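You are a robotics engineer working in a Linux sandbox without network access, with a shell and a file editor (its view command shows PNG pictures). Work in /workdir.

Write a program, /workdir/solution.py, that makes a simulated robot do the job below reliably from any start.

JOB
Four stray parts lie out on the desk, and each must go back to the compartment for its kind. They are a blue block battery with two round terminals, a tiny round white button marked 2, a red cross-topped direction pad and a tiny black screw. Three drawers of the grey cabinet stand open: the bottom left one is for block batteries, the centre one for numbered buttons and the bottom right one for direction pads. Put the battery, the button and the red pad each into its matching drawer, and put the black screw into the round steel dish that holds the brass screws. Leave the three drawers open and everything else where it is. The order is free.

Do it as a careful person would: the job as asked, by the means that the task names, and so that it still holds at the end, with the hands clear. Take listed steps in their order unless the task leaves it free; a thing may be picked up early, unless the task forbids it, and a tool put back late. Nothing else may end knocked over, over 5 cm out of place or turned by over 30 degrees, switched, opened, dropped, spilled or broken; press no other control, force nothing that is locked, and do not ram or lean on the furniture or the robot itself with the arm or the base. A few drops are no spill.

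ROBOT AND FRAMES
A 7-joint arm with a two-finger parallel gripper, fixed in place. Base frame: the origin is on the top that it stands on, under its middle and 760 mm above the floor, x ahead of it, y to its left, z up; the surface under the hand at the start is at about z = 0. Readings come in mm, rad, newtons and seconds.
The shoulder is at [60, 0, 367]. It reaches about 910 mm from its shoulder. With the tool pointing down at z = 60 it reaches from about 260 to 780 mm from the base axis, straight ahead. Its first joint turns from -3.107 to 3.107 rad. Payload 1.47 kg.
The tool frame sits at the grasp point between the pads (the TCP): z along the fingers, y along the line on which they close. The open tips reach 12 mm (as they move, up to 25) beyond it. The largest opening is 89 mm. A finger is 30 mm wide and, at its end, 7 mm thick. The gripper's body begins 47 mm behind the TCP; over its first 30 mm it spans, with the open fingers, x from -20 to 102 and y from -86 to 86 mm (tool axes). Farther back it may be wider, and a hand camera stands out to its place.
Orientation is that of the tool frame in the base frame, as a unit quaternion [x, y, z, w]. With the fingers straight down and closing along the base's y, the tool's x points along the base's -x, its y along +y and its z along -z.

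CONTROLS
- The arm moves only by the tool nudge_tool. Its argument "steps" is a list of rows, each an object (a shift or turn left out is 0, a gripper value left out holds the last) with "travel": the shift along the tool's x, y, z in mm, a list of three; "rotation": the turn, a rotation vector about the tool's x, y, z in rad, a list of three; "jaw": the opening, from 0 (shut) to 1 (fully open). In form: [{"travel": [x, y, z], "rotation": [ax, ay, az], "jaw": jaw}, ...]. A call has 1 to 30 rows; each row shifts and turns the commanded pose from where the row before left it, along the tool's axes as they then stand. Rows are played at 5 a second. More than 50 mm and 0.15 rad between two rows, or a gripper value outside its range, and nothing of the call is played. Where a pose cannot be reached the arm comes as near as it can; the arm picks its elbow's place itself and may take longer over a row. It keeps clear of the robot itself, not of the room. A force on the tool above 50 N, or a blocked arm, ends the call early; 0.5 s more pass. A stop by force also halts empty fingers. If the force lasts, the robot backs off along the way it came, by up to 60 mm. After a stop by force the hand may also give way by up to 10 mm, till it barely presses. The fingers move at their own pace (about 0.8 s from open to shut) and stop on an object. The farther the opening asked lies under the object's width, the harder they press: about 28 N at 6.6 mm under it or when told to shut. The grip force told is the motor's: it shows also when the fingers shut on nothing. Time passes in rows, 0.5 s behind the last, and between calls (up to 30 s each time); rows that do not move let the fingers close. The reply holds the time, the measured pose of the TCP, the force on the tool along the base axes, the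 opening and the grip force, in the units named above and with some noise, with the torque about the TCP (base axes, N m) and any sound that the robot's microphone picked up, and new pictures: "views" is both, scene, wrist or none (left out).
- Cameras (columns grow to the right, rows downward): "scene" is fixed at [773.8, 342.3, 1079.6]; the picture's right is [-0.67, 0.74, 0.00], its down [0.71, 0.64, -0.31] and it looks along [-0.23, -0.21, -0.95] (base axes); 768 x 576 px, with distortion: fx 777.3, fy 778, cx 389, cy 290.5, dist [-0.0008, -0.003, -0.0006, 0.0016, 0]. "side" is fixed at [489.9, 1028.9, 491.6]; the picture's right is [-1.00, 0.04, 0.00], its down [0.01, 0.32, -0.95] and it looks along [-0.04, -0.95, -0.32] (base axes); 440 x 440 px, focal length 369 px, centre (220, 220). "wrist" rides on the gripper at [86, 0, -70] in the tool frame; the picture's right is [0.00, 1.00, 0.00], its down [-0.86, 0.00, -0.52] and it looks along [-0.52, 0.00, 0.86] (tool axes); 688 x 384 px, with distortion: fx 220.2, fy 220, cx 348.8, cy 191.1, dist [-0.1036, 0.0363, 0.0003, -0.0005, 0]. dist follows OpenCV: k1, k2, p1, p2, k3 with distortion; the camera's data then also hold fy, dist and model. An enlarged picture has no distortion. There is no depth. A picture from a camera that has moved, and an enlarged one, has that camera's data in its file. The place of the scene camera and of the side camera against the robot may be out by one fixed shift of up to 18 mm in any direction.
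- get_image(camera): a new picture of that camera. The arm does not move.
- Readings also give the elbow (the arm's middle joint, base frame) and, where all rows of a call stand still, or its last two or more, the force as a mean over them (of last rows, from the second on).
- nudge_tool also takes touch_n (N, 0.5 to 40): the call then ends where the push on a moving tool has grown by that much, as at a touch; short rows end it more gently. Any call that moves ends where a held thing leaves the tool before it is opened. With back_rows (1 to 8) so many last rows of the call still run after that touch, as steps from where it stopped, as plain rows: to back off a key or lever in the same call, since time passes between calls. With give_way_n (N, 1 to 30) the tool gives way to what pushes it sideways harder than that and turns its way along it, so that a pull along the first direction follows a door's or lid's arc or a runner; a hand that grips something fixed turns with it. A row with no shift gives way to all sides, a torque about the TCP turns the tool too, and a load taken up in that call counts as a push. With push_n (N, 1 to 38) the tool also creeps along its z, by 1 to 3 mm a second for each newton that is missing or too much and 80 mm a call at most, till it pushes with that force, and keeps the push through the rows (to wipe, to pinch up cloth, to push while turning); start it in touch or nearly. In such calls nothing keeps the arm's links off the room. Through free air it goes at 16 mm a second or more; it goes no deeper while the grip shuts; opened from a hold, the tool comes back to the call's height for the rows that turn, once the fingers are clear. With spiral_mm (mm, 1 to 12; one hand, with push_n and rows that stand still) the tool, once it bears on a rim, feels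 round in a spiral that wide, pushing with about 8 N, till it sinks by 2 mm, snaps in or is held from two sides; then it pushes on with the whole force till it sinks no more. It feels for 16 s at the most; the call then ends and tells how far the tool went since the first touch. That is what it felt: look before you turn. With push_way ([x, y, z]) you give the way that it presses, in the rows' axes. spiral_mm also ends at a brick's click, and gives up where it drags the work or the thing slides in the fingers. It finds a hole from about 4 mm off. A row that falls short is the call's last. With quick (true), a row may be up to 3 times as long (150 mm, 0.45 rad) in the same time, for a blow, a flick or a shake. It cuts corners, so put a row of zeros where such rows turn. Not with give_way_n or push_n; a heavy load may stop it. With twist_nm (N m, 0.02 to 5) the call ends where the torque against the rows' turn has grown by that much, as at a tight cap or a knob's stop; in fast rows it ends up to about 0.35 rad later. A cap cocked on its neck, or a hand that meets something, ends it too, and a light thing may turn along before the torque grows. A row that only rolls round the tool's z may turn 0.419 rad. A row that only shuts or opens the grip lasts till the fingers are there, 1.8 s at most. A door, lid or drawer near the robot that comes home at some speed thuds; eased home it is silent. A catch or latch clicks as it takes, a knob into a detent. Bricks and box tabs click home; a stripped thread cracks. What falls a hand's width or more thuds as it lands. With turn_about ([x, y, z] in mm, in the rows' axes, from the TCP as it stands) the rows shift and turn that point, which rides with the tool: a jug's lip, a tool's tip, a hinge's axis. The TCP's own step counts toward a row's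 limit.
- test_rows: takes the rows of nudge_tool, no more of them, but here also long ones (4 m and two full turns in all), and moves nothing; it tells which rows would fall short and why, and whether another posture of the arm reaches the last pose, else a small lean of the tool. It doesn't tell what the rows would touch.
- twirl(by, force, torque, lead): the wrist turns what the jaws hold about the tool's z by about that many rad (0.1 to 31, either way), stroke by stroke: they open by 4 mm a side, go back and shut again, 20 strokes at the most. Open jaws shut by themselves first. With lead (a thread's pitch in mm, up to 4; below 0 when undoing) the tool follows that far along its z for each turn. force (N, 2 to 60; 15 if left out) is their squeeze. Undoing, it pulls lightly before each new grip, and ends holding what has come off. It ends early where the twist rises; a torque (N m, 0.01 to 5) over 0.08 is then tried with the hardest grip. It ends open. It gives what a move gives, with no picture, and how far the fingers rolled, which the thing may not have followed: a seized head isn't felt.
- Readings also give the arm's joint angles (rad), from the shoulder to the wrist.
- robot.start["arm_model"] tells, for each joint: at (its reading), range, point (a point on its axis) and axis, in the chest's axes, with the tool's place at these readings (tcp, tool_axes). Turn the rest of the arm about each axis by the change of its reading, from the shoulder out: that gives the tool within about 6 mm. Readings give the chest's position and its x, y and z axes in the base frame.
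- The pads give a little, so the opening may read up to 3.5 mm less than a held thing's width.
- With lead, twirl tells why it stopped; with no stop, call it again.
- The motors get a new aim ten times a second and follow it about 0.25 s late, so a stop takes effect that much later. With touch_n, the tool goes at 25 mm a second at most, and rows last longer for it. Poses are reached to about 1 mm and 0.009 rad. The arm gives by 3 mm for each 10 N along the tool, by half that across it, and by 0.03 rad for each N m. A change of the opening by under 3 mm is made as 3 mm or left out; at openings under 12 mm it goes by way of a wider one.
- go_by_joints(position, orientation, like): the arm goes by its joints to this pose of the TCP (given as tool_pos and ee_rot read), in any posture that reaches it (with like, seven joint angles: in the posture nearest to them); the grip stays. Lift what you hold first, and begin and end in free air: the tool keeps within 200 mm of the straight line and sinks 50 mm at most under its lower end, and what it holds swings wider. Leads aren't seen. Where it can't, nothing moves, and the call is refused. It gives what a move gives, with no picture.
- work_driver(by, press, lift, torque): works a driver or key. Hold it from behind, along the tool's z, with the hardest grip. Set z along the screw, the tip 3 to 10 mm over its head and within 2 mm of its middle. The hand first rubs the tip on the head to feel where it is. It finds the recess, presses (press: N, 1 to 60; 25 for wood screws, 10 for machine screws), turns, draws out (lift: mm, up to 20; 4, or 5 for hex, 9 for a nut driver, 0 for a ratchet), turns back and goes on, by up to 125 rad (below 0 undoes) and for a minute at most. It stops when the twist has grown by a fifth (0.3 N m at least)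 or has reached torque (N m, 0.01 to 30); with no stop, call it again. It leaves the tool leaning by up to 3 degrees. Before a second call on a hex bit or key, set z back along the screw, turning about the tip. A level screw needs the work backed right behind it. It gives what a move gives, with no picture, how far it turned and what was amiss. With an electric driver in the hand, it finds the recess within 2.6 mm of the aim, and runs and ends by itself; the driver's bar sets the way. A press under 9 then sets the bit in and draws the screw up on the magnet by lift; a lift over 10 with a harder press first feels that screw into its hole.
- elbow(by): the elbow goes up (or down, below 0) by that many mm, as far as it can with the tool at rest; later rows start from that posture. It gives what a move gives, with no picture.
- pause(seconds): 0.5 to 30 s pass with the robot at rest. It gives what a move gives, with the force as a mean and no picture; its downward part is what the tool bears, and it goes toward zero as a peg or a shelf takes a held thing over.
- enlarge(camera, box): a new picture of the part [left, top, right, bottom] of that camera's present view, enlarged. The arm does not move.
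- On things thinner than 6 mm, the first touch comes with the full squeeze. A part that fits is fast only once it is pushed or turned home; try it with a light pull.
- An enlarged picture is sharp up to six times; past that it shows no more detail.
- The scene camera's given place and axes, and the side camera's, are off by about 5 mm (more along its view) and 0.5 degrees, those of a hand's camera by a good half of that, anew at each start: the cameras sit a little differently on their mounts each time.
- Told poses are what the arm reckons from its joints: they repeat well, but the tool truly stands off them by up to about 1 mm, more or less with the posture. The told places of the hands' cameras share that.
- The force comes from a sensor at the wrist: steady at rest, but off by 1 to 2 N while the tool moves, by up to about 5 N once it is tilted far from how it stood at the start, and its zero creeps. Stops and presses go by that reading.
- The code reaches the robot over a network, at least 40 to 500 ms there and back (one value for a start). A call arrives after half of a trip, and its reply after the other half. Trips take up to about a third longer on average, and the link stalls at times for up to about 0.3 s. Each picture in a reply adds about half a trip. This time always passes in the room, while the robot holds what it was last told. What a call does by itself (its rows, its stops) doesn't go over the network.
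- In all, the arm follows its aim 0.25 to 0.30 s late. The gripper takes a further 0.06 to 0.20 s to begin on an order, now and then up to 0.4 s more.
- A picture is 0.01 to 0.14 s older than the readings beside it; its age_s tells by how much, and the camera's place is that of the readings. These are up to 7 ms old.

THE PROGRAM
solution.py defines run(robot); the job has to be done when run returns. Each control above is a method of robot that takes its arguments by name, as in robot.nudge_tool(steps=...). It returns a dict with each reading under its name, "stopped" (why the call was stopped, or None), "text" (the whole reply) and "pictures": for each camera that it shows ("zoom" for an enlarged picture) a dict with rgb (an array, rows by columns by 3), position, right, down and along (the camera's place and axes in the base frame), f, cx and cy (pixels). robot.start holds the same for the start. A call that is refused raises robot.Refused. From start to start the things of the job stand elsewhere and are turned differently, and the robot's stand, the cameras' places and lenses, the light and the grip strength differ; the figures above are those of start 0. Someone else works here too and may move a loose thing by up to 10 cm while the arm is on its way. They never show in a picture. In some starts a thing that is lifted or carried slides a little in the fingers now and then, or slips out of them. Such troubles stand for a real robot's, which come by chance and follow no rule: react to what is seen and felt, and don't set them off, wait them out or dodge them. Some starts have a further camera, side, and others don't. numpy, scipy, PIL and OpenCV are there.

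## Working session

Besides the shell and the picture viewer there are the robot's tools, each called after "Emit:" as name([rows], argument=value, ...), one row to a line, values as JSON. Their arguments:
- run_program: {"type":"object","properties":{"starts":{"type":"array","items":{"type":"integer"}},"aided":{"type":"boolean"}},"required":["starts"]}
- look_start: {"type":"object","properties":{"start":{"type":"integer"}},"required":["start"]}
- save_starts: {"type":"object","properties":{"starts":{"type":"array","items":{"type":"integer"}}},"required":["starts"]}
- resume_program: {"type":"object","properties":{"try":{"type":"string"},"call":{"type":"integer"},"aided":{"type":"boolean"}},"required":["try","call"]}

Start 0 reads:
clock: 0.0
tool_pos: [370.1, 386.0, 376.1]
ee_rot: [0.001, 1.0, 0.0, 0.001]
force: [0.0, 0.0, 0.0]
torque: [0.0, 0.0, 0.0]
width: 88.7
gripper_force: 0.0
joint angles: [0.771, 0.058, 0.127, 1.833, -0.009, 1.251, -2.239]
elbow: [104.8, 52.9, 657.0]
chest position: [0.1, -0.1, 367.0]
chest axes: [[1.0, 0.0002, 0.0], [-0.0002, 1.0, 0.0], [0.0, 0.0, 1.0]]
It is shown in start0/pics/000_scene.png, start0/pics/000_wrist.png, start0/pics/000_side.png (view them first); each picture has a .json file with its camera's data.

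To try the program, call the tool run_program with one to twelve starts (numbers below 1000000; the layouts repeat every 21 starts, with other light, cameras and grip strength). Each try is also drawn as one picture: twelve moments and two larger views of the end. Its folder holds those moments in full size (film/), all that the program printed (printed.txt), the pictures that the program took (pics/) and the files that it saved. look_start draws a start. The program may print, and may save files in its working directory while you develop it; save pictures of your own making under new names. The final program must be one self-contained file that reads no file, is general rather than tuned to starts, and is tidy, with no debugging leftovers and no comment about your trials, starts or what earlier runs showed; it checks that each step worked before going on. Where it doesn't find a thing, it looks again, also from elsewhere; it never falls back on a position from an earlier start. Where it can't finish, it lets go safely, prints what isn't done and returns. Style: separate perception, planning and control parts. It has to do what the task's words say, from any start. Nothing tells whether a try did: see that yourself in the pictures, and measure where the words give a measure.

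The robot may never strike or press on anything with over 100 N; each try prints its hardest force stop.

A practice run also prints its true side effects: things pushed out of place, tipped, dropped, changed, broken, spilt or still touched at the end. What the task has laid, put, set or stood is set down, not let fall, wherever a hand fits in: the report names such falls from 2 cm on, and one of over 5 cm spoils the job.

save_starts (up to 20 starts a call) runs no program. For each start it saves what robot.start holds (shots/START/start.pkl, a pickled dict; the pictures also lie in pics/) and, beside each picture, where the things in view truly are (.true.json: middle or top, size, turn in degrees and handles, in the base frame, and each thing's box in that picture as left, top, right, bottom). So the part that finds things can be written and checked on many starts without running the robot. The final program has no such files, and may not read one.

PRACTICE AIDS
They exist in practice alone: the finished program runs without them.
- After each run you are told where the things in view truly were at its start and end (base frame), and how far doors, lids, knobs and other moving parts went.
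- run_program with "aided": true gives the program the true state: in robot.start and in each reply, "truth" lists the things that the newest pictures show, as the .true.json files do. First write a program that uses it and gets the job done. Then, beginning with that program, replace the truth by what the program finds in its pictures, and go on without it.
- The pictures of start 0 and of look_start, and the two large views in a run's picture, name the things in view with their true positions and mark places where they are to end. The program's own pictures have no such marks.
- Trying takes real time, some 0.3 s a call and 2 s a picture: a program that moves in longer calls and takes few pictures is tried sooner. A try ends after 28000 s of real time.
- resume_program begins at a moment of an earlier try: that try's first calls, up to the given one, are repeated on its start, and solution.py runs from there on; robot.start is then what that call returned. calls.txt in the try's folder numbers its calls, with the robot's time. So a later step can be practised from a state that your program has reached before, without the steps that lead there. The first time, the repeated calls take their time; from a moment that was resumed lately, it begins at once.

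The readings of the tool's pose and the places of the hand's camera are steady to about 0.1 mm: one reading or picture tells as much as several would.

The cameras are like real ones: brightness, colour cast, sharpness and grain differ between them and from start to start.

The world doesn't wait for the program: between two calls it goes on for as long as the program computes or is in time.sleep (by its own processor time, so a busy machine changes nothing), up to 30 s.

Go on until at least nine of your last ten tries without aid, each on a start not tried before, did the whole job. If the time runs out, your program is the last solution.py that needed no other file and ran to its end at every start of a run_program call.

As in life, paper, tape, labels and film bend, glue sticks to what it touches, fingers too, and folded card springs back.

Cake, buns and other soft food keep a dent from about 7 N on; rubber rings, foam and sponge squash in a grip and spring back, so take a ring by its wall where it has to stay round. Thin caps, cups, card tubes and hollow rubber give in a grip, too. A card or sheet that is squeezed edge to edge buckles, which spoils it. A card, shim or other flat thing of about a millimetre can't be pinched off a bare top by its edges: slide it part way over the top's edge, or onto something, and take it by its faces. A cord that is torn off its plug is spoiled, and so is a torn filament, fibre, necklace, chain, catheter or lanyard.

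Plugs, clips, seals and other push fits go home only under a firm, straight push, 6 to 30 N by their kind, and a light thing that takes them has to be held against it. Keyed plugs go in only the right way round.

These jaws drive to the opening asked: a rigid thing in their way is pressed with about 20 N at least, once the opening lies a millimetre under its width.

```bash
cd /workdir; ls -laR . | head -50; cat start0/pics/*.json; nproc; free -g; python3 -c "import cv2, numpy, scipy, PIL; print(cv2.__version__, numpy.__version__, scipy.__version__, PIL.__version__)"; python3 --version; pip list 2>/dev/null
```

```text
.:
total 16
drwxr-xr-x  4 agent agent 4096 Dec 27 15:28 .
drwxr-xr-x 22 root  root  4096 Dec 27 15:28 ..
drwxr-xr-x  2 agent agent 4096 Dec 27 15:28 pics
drwxr-xr-x  3 agent agent 4096 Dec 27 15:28 start0

./pics:
total 8
drwxr-xr-x 2 agent agent 4096 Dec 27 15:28 .
drwxr-xr-x 4 agent agent 4096 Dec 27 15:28 ..

./start0:
total 12
drwxr-xr-x 3 agent agent 4096 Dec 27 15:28 .
drwxr-xr-x 4 agent agent 4096 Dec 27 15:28 ..
drwxr-xr-x 2 agent agent 4096 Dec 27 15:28 pics

./start0/pics:
total 1352
drwxr-xr-x 2 agent agent   4096 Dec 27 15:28 .
drwxr-xr-x 3 agent agent   4096 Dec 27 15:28 ..
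-rw-r--r-- 1 agent agent    273 Jan  1  1970 000_scene.json
-rw-r--r-- 1 agent agent 686573 Jan  1  1970 000_scene.png
-rw-r--r-- 1 agent agent    196 Jan  1  1970 000_side.json
-rw-r--r-- 1 agent agent 330237 Jan  1  1970 000_side.png
-rw-r--r-- 1 agent agent    272 Jan  1  1970 000_wrist.json
-rw-r--r-- 1 agent agent 340726 Jan  1  1970 000_wrist.png
{"position": [773.8, 342.3, 1079.6], "right": [-0.6692, 0.743, 0.0], "down": [0.7067, 0.6365, -0.309], "along": [-0.2296, -0.2068, -0.9511], "f": 777.3, "cx": 389.0, "cy": 290.5, "fy": 778.0, "dist": [-0.0008, -0.003, -0.0006, 0.0016, 0], "model": "radial", "age_s": 0.022}{"position": [489.9, 1028.9, 491.6], "right": [-0.9992, 0.0388, 0.0], "down": [0.0123, 0.3163, -0.9486], "along": [-0.0368, -0.9479, -0.3166], "f": 369.2, "cx": 220.0, "cy": 220.0, "age_s": 0.041}{"position": [282.0, 386.8, 446.6], "right": [0.0024, 1.0, 0.0013], "down": [0.8544, -0.0027, 0.5197], "along": [0.5197, -0.0001, -0.8544], "f": 220.2, "cx": 348.8, "cy": 191.1, "fy": 220.0, "dist": [-0.1036, 0.0363, 0.0003, -0.0005, 0], "model": "radial", "age_s": 0.026}2
               total        used        free      shared  buff/cache   available
Mem:               3           0           3           0           0           3
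Swap:              0           0           0
4.12.0 2.3.5 1.16.1 12.3.0
Python 3.13.15
```

View /workdir/start0/pics/000_scene.png

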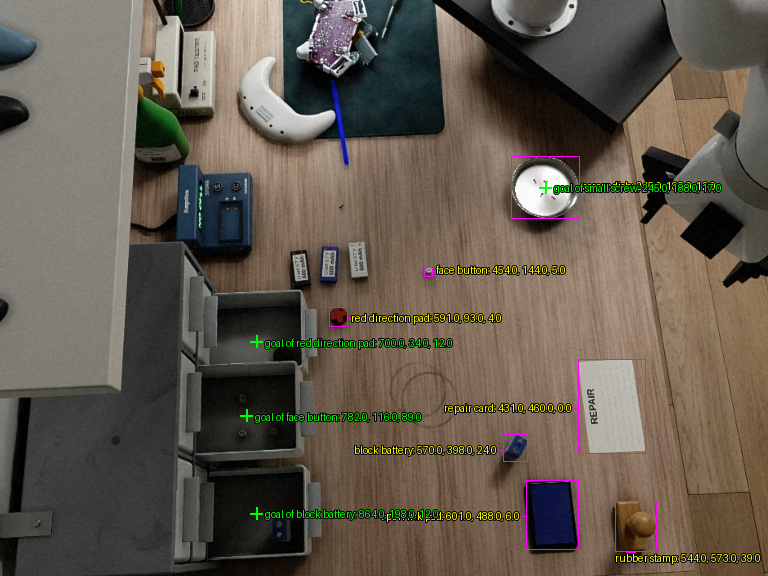

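View /workdir/start0/pics/000_wrist.png

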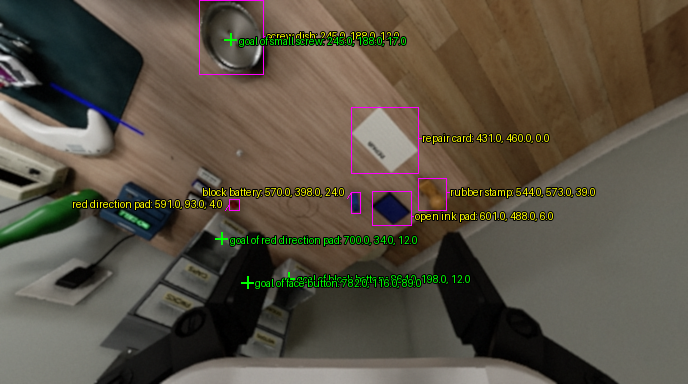

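View /workdir/start0/pics/000_side.png

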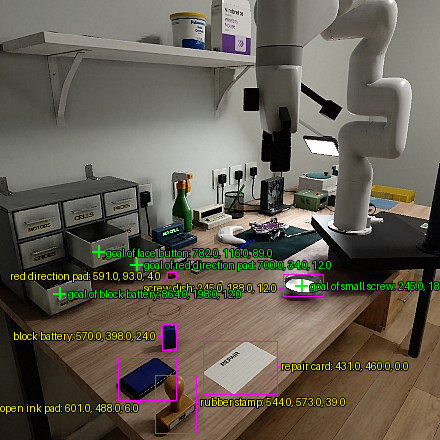

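Emit:
save_starts(starts=[0,1,2,3,4,5,6,7,8,9,10,11,12,13,14,15,16,17,18,19])

```text
shots/0: start.pkl, pics/000_scene.true.json, pics/000_wrist.true.json, pics/000_side.true.json
shots/1: start.pkl, pics/000_scene.true.json, pics/000_wrist.true.json, pics/000_side.true.json
shots/2: start.pkl, pics/000_scene.true.json, pics/000_wrist.true.json, pics/000_side.true.json
shots/3: start.pkl, pics/000_scene.true.json, pics/000_wrist.true.json, pics/000_side.true.json
shots/4: start.pkl, pics/000_scene.true.json, pics/000_wrist.true.json, pics/000_side.true.json
shots/5: start.pkl, pics/000_scene.true.json, pics/000_wrist.true.json, pics/000_side.true.json
shots/6: start.pkl, pics/000_scene.true.json, pics/000_wrist.true.json, pics/000_side.true.json
shots/7: start.pkl, pics/000_scene.true.json, pics/000_wrist.true.json, pics/000_side.true.json
shots/8: start.pkl, pics/000_scene.true.json, pics/000_wrist.true.json, pics/000_side.true.json
shots/9: start.pkl, pics/000_scene.true.json, pics/000_wrist.true.json, pics/000_side.true.json
shots/10: start.pkl, pics/000_scene.true.json, pics/000_wrist.true.json, pics/000_side.true.json
shots/11: start.pkl, pics/000_scene.true.json, pics/000_wrist.true.json, pics/000_side.true.json
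shots/12: start.pkl, pics/000_scene.true.json, pics/000_wrist.true.json, pics/000_side.true.json
shots/13: start.pkl, pics/000_scene.true.json, pics/000_wrist.true.json, pics/000_side.true.json
shots/14: start.pkl, pics/000_scene.true.json, pics/000_wrist.true.json, pics/000_side.true.json
shots/15: start.pkl, pics/000_scene.true.json, pics/000_wrist.true.json, pics/000_side.true.json
shots/16: start.pkl, pics/000_scene.true.json, pics/000_wrist.true.json, pics/000_side.true.json
shots/17: start.pkl, pics/000_scene.true.json, pics/000_wrist.true.json, pics/000_side.true.json
shots/18: start.pkl, pics/000_scene.true.json, pics/000_wrist.true.json, pics/000_side.true.json
shots/19: start.pkl, pics/000_scene.true.json, pics/000_wrist.true.json, pics/000_side.true.json
```

Emit:
save_starts(starts=[20,21,22,23,24,25,26,27,28,29,30,31,32,33,34,35,36,37,38,39])

```text
shots/20: start.pkl, pics/000_scene.true.json, pics/000_wrist.true.json, pics/000_side.true.json
shots/21: start.pkl, pics/000_scene.true.json, pics/000_wrist.true.json, pics/000_side.true.json
shots/22: start.pkl, pics/000_scene.true.json, pics/000_wrist.true.json, pics/000_side.true.json
shots/23: start.pkl, pics/000_scene.true.json, pics/000_wrist.true.json, pics/000_side.true.json
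shots/24: start.pkl, pics/000_scene.true.json, pics/000_wrist.true.json, pics/000_side.true.json
shots/25: start.pkl, pics/000_scene.true.json, pics/000_wrist.true.json, pics/000_side.true.json
shots/26: start.pkl, pics/000_scene.true.json, pics/000_wrist.true.json, pics/000_side.true.json
shots/27: start.pkl, pics/000_scene.true.json, pics/000_wrist.true.json, pics/000_side.true.json
shots/28: start.pkl, pics/000_scene.true.json, pics/000_wrist.true.json, pics/000_side.true.json
shots/29: start.pkl, pics/000_scene.true.json, pics/000_wrist.true.json, pics/000_side.true.json
shots/30: start.pkl, pics/000_scene.true.json, pics/000_wrist.true.json, pics/000_side.true.json
shots/31: start.pkl, pics/000_scene.true.json, pics/000_wrist.true.json, pics/000_side.true.json
shots/32: start.pkl, pics/000_scene.true.json, pics/000_wrist.true.json, pics/000_side.true.json
shots/33: start.pkl, pics/000_scene.true.json, pics/000_wrist.true.json, pics/000_side.true.json
shots/34: start.pkl, pics/000_scene.true.json, pics/000_wrist.true.json, pics/000_side.true.json
shots/35: start.pkl, pics/000_scene.true.json, pics/000_wrist.true.json, pics/000_side.true.json
shots/36: start.pkl, pics/000_scene.true.json, pics/000_wrist.true.json, pics/000_side.true.json
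shots/37: start.pkl, pics/000_scene.true.json, pics/000_wrist.true.json, pics/000_side.true.json
shots/38: start.pkl, pics/000_scene.true.json, pics/000_wrist.true.json, pics/000_side.true.json
shots/39: start.pkl, pics/000_scene.true.json, pics/000_wrist.true.json, pics/000_side.true.json
```

```bash
cd /workdir; ls -R shots/0; for f in shots/0/pics/*.true.json; do echo $f; cat $f; echo; done; python3 -c "
import pickle, numpy as np
s=pickle.load(open('shots/0/start.pkl','rb'))
def show(d,ind=0):
    for k,v in d.items():
        if isinstance(v,dict):
            print(' '*ind+k); show(v,ind+2)
        elif isinstance(v,np.ndarray) and v.size>20: print(' '*ind+k, v.shape, v.dtype)
        else: print(' '*ind+k, repr(v))
show(s)
"
```

```text
shots/0:
pics
start.pkl

shots/0/pics:
000_scene.json
000_scene.png
000_scene.true.json
000_side.json
000_side.png
000_side.true.json
000_wrist.json
000_wrist.png
000_wrist.true.json
shots/0/pics/000_scene.true.json
{"time_s": 0.0, "things": [{"name": "block battery", "centre": [570.0, 398.0, 24.0], "size": [26.0, 18.0, 48.0], "yaw": 11.0, "tilt": 0, "foot_top_z": [0.0, 49.0], "box": [503, 434, 527, 461]}, {"name": "bottom left spares cabinet drawer inside", "top": [864.0, 198.0, 12.0], "size": [102.0, 145.0], "yaw": -135.0}, {"name": "face button", "centre": [454.0, 144.0, 5.0], "size": [12.0, 12.0, 10.0], "yaw": 61.0, "tilt": 0, "foot_top_z": [0.0, 10.0], "box": [424, 267, 432, 276]}, {"name": "middle middle spares cabinet drawer inside", "top": [782.0, 116.0, 89.0], "size": [102.0, 145.0], "yaw": -135.0}, {"name": "red direction pad", "centre": [591.0, 93.0, 4.0], "size": [25.0, 25.0, 8.0], "yaw": -26.0, "tilt": 0, "foot_top_z": [0.0, 9.0], "box": [329, 307, 347, 326]}, {"name": "bottom right spares cabinet drawer inside", "top":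 [700.0, 34.0, 12.0], "size": [102.0, 145.0], "yaw": -135.0}, {"name": "screw dish", "centre": [245.0, 188.0, 12.0], "size": [100.0, 98.0, 24.0], "yaw": 125.0, "tilt": 0, "foot_top_z": [0.0, 24.0], "box": [511, 156, 579, 218]}, {"name": "repair card", "centre": [431.0, 460.0, 0.0], "size": [127.0, 76.0, 0.0], "yaw": -135.0, "tilt": 0, "foot_top_z": [0.0, 0.0], "box": [578, 359, 645, 453]}, {"name": "rubber stamp", "centre": [544.0, 573.0, 39.0], "size": [62.0, 32.0, 78.0], "yaw": -135.0, "tilt": 0, "foot_top_z": [0.0, 78.0], "handles": [[544.0, 573.0, 61.0]], "box": [615, 501, 656, 551]}, {"name": "open ink pad", "centre": [601.0, 488.0, 6.0], "size": [85.0, 60.0, 11.0], "yaw": -135.0, "tilt": 0, "foot_top_z": [0.0, 11.0], "box": [526, 480, 578, 549]}]}
shots/0/pics/000_side.true.json
{"time_s": 0.0, "things": [{"name": "block battery", "centre": [570.0, 398.0, 24.0], "size": [26.0, 18.0, 48.0], "yaw": 11.0, "tilt": 0, "foot_top_z": [0.0, 49.0], "box": [162, 324, 176, 350]}, {"name": "bottom left spares cabinet drawer inside", "top": [864.0, 198.0, 12.0], "size": [102.0, 145.0], "yaw": -135.0}, {"name": "face button", "centre": [454.0, 144.0, 5.0], "size": [12.0, 12.0, 10.0], "yaw": 61.0, "tilt": 0, "foot_top_z": [0.0, 10.0]}, {"name": "middle middle spares cabinet drawer inside", "top": [782.0, 116.0, 89.0], "size": [102.0, 145.0], "yaw": -135.0}, {"name": "red direction pad", "centre": [591.0, 93.0, 4.0], "size": [25.0, 25.0, 8.0], "yaw": -26.0, "tilt": 0, "foot_top_z": [0.0, 9.0], "box": [167, 272, 176, 279]}, {"name": "bottom right spares cabinet drawer inside", "top": [700.0, 34.0, 12.0], "size": [102.0, 145.0], "yaw": -135.0}, {"name": "screw dish", "centre": [245.0, 188.0, 12.0], "size": [100.0, 98.0, 24.0], "yaw": 125.0, "tilt": 0, "foot_top_z": [0.0, 24.0], "box":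 [283, 274, 323, 296]}, {"name": "repair card", "centre": [431.0, 460.0, 0.0], "size": [127.0, 76.0, 0.0], "yaw": -135.0, "tilt": 0, "foot_top_z": [0.0, 0.0], "box": [203, 341, 277, 394]}, {"name": "rubber stamp", "centre": [544.0, 573.0, 39.0], "size": [62.0, 32.0, 78.0], "yaw": -135.0, "tilt": 0, "foot_top_z": [0.0, 78.0], "handles": [[544.0, 573.0, 61.0]], "box": [155, 375, 196, 433]}, {"name": "open ink pad", "centre": [601.0, 488.0, 6.0], "size": [85.0, 60.0, 11.0], "yaw": -135.0, "tilt": 0, "foot_top_z": [0.0, 11.0], "box": [118, 357, 176, 400]}]}
shots/0/pics/000_wrist.true.json
{"time_s": 0.0, "things": [{"name": "block battery", "centre": [570.0, 398.0, 24.0], "size": [26.0, 18.0, 48.0], "yaw": 11.0, "tilt": 0, "foot_top_z": [0.0, 49.0], "box": [351, 192, 360, 213]}, {"name": "bottom left spares cabinet drawer inside", "top": [864.0, 198.0, 12.0], "size": [102.0, 145.0], "yaw": -135.0}, {"name": "face button", "centre": [454.0, 144.0, 5.0], "size": [12.0, 12.0, 10.0], "yaw": 61.0, "tilt": 0, "foot_top_z": [0.0, 10.0]}, {"name": "middle middle spares cabinet drawer inside", "top": [782.0, 116.0, 89.0], "size": [102.0, 145.0], "yaw": -135.0}, {"name": "red direction pad", "centre": [591.0, 93.0, 4.0], "size": [25.0, 25.0, 8.0], "yaw": -26.0, "tilt": 0, "foot_top_z": [0.0, 9.0], "box": [229, 199, 239, 210]}, {"name": "bottom right spares cabinet drawer inside", "top": [700.0, 34.0, 12.0], "size": [102.0, 145.0], "yaw": -135.0}, {"name": "screw dish", "centre": [245.0, 188.0, 12.0], "size": [100.0, 98.0, 24.0], "yaw": 125.0, "tilt": 0, "foot_top_z": [0.0, 24.0], "box": [199, 0, 263, 74]}, {"name": "repair card", "centre": [431.0, 460.0, 0.0], "size": [127.0, 76.0, 0.0], "yaw": -135.0, "tilt": 0, "foot_top_z": [0.0, 0.0], "box": [351, 107, 418, 173]}, {"name": "rubber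 stamp", "centre": [544.0, 573.0, 39.0], "size": [62.0, 32.0, 78.0], "yaw": -135.0, "tilt": 0, "foot_top_z": [0.0, 78.0], "handles": [[544.0, 573.0, 61.0]], "box": [418, 178, 446, 210]}, {"name": "open ink pad", "centre": [601.0, 488.0, 6.0], "size": [85.0, 60.0, 11.0], "yaw": -135.0, "tilt": 0, "foot_top_z": [0.0, 11.0], "box": [372, 191, 411, 225]}]}
stopped None
text 'clock: 0.0\ntool_pos: [370.1, 386.0, 376.1]\nee_rot: [0.001, 1.0, 0.0, 0.001]\nforce: [0.0, 0.0, 0.0]\ntorque: [0.0, 0.0, 0.0]\nwidth: 88.7\ngripper_force: 0.0\njoint angles: [0.771, 0.058, 0.127, 1.833, -0.009, 1.251, -2.239]\nelbow: [104.8, 52.9, 657.0]\nchest position: [0.1, -0.1, 367.0]\nchest axes: [[1.0, 0.0002, 0.0], [-0.0002, 1.0, 0.0], [0.0, 0.0, 1.0]]'
clock 0.0
tool_pos [370.1, 386.0, 376.1]
ee_rot [0.001, 1.0, 0.0, 0.001]
force [0.0, 0.0, 0.0]
torque [0.0, 0.0, 0.0]
width 88.7
gripper_force 0.0
joint angles [0.771, 0.058, 0.127, 1.833, -0.009, 1.251, -2.239]
elbow [104.8, 52.9, 657.0]
chest position [0.1, -0.1, 367.0]
chest axes [[1.0, 0.0002, 0.0], [-0.0002, 1.0, 0.0], [0.0, 0.0, 1.0]]
pictures
  scene
    position array([ 773.8,  342.3, 1079.6])
    right array([-0.6692,  0.743 ,  0.    ])
    down array([ 0.7067,  0.6365, -0.309 ])
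    along array([-0.2296, -0.2068, -0.9511])
    f 777.3
    cx 389.0
    cy 290.5
    fy 778.0
    dist array([-0.0008, -0.003 , -0.0006,  0.0016,  0.    ])
    model 'radial'
    age_s 0.022
    rgb (576, 768, 3) uint8
  wrist
    position array([282. , 386.8, 446.6])
    right array([0.0024, 1.    , 0.0013])
    down array([ 0.8544, -0.0027,  0.5197])
    along array([ 5.197e-01, -1.000e-04, -8.544e-01])
    f 220.2
    cx 348.8
    cy 191.1
    fy 220.0
    dist array([-0.1036,  0.0363,  0.0003, -0.0005,  0.    ])
    model 'radial'
    age_s 0.026
    rgb (384, 688, 3) uint8
  side
    position array([ 489.9, 1028.9,  491.6])
    right array([-0.9992,  0.0388,  0.    ])
    down array([ 0.0123,  0.3163, -0.9486])
    along array([-0.0368, -0.9479, -0.3166])
    f 369.2
    cx 220.0
    cy 220.0
    age_s 0.041
    rgb (440, 440, 3) uint8
arm_model
  at [0.77091, 0.0576, 0.12671, 1.8326, -0.00803, 1.2507, -2.23891]
  range [[-3.05433, 3.05433], [-2.02458, 2.05949], [-3.05433, 3.05433], [-0.05236, 3.15905], [-3.05433, 3.05433], [-1.65806, 3.10669], [-3.05433, 3.05433]]
  point [[60.0, 0.0, 0.0], [60.0, 0.0, 0.0], [72.1, 11.8, 292.5], [104.8, 52.7, 289.6], [322.5, 326.1, 255.8], [322.5, 326.1, 255.8], [369.9, 385.7, 158.9]]
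  axis [[0.0, 0.0, 1.0], [-0.6968, 0.7172, 0.0], [0.0413, 0.0401, 0.9983], [-0.7817, 0.6236, 0.0073], [0.5904, 0.7437, -0.3135], [-0.7833, 0.6216, -0.0003], [0.001, 0.0008, -1.0]]
  slides [False, False, False, False, False, False, False]
  tcp [370.0, 385.9, 9.1]
  tool_axes [[-1.0, 0.0028, -0.001], [0.0028, 1.0, 0.0008], [0.001, 0.0008, -1.0]]
```

```bash
cd /workdir; cat > summ.py <<'E'
import pickle, json, numpy as np, glob
for i in range(40):
    s=pickle.load(open(f'shots/{i}/start.pkl','rb'))
    th={}
    for f in glob.glob(f'shots/{i}/pics/*.true.json'):
        for t in json.load(open(f))['things']: th[t['name']]=t
    print(i, s['tool_pos'], s['ee_rot'], list(s['pictures']), s['pictures']['scene']['position'], s['pictures']['scene']['along'], s['pictures']['scene']['f'])
    if i<23:
      for n,t in th.items():
        if n in('repair card','rubber stamp','open ink pad') and i>3: continue
        print('    ',n, t.get('centre',t.get('top')), t['size'], t['yaw'], t.get('tilt'))
E
python3 summ.py
```

```text
0 [370.1, 386.0, 376.1] [0.001, 1.0, 0.0, 0.001] ['scene', 'wrist', 'side'] [ 773.8  342.3 1079.6] [-0.2296 -0.2068 -0.9511] 777.3
     block battery [570.0, 398.0, 24.0] [26.0, 18.0, 48.0] 11.0 0
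     bottom left spares cabinet drawer inside [864.0, 198.0, 12.0] [102.0, 145.0] -135.0 None
     face button [454.0, 144.0, 5.0] [12.0, 12.0, 10.0] 61.0 0
     middle middle spares cabinet drawer inside [782.0, 116.0, 89.0] [102.0, 145.0] -135.0 None
     red direction pad [591.0, 93.0, 4.0] [25.0, 25.0, 8.0] -26.0 0
     bottom right spares cabinet drawer inside [700.0, 34.0, 12.0] [102.0, 145.0] -135.0 None
     screw dish [245.0, 188.0, 12.0] [100.0, 98.0, 24.0] 125.0 0
     repair card [431.0, 460.0, 0.0] [127.0, 76.0, 0.0] -135.0 0
     rubber stamp [544.0, 573.0, 39.0] [62.0, 32.0, 78.0] -135.0 0
     open ink pad [601.0, 488.0, 6.0] [85.0, 60.0, 11.0] -135.0 0
1 [378.9, 12.2, 393.5] [0.0, 1.0, 0.0, 0.001] ['scene', 'wrist', 'side'] [ 432.2  187.6 1157.6] [-0.0096 -0.1074 -0.9942] 544.7
     block battery [609.0, 420.0, 24.0] [26.0, 18.0, 48.0] 47.0 0
     bottom left spares cabinet drawer inside [829.0, 162.0, 12.0] [102.0, 145.0] -135.0 None
     face button [426.0, 216.0, 5.0] [12.0, 12.0, 10.0] 54.0 0
     middle middle spares cabinet drawer inside [747.0, 80.0, 89.0] [102.0, 145.0] -135.0 None
     red direction pad [489.0, 96.0, 4.0] [25.0, 25.0, 8.0] 9.0 0
     bottom right spares cabinet drawer inside [665.0, -2.0, 12.0] [102.0, 145.0] -135.0 None
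     screw dish [189.0, 158.0, 12.0] [100.0, 98.0, 24.0] -23.0 0Traceback (most recent call last):
  File "/workdir/summ.py", line 11, in <module>
    print('    ',n, t.get('centre',t.get('top')), t['size'], t['yaw'], t.get('tilt'))
                                                  ~^^^^^^^^
KeyError: 'size'
```

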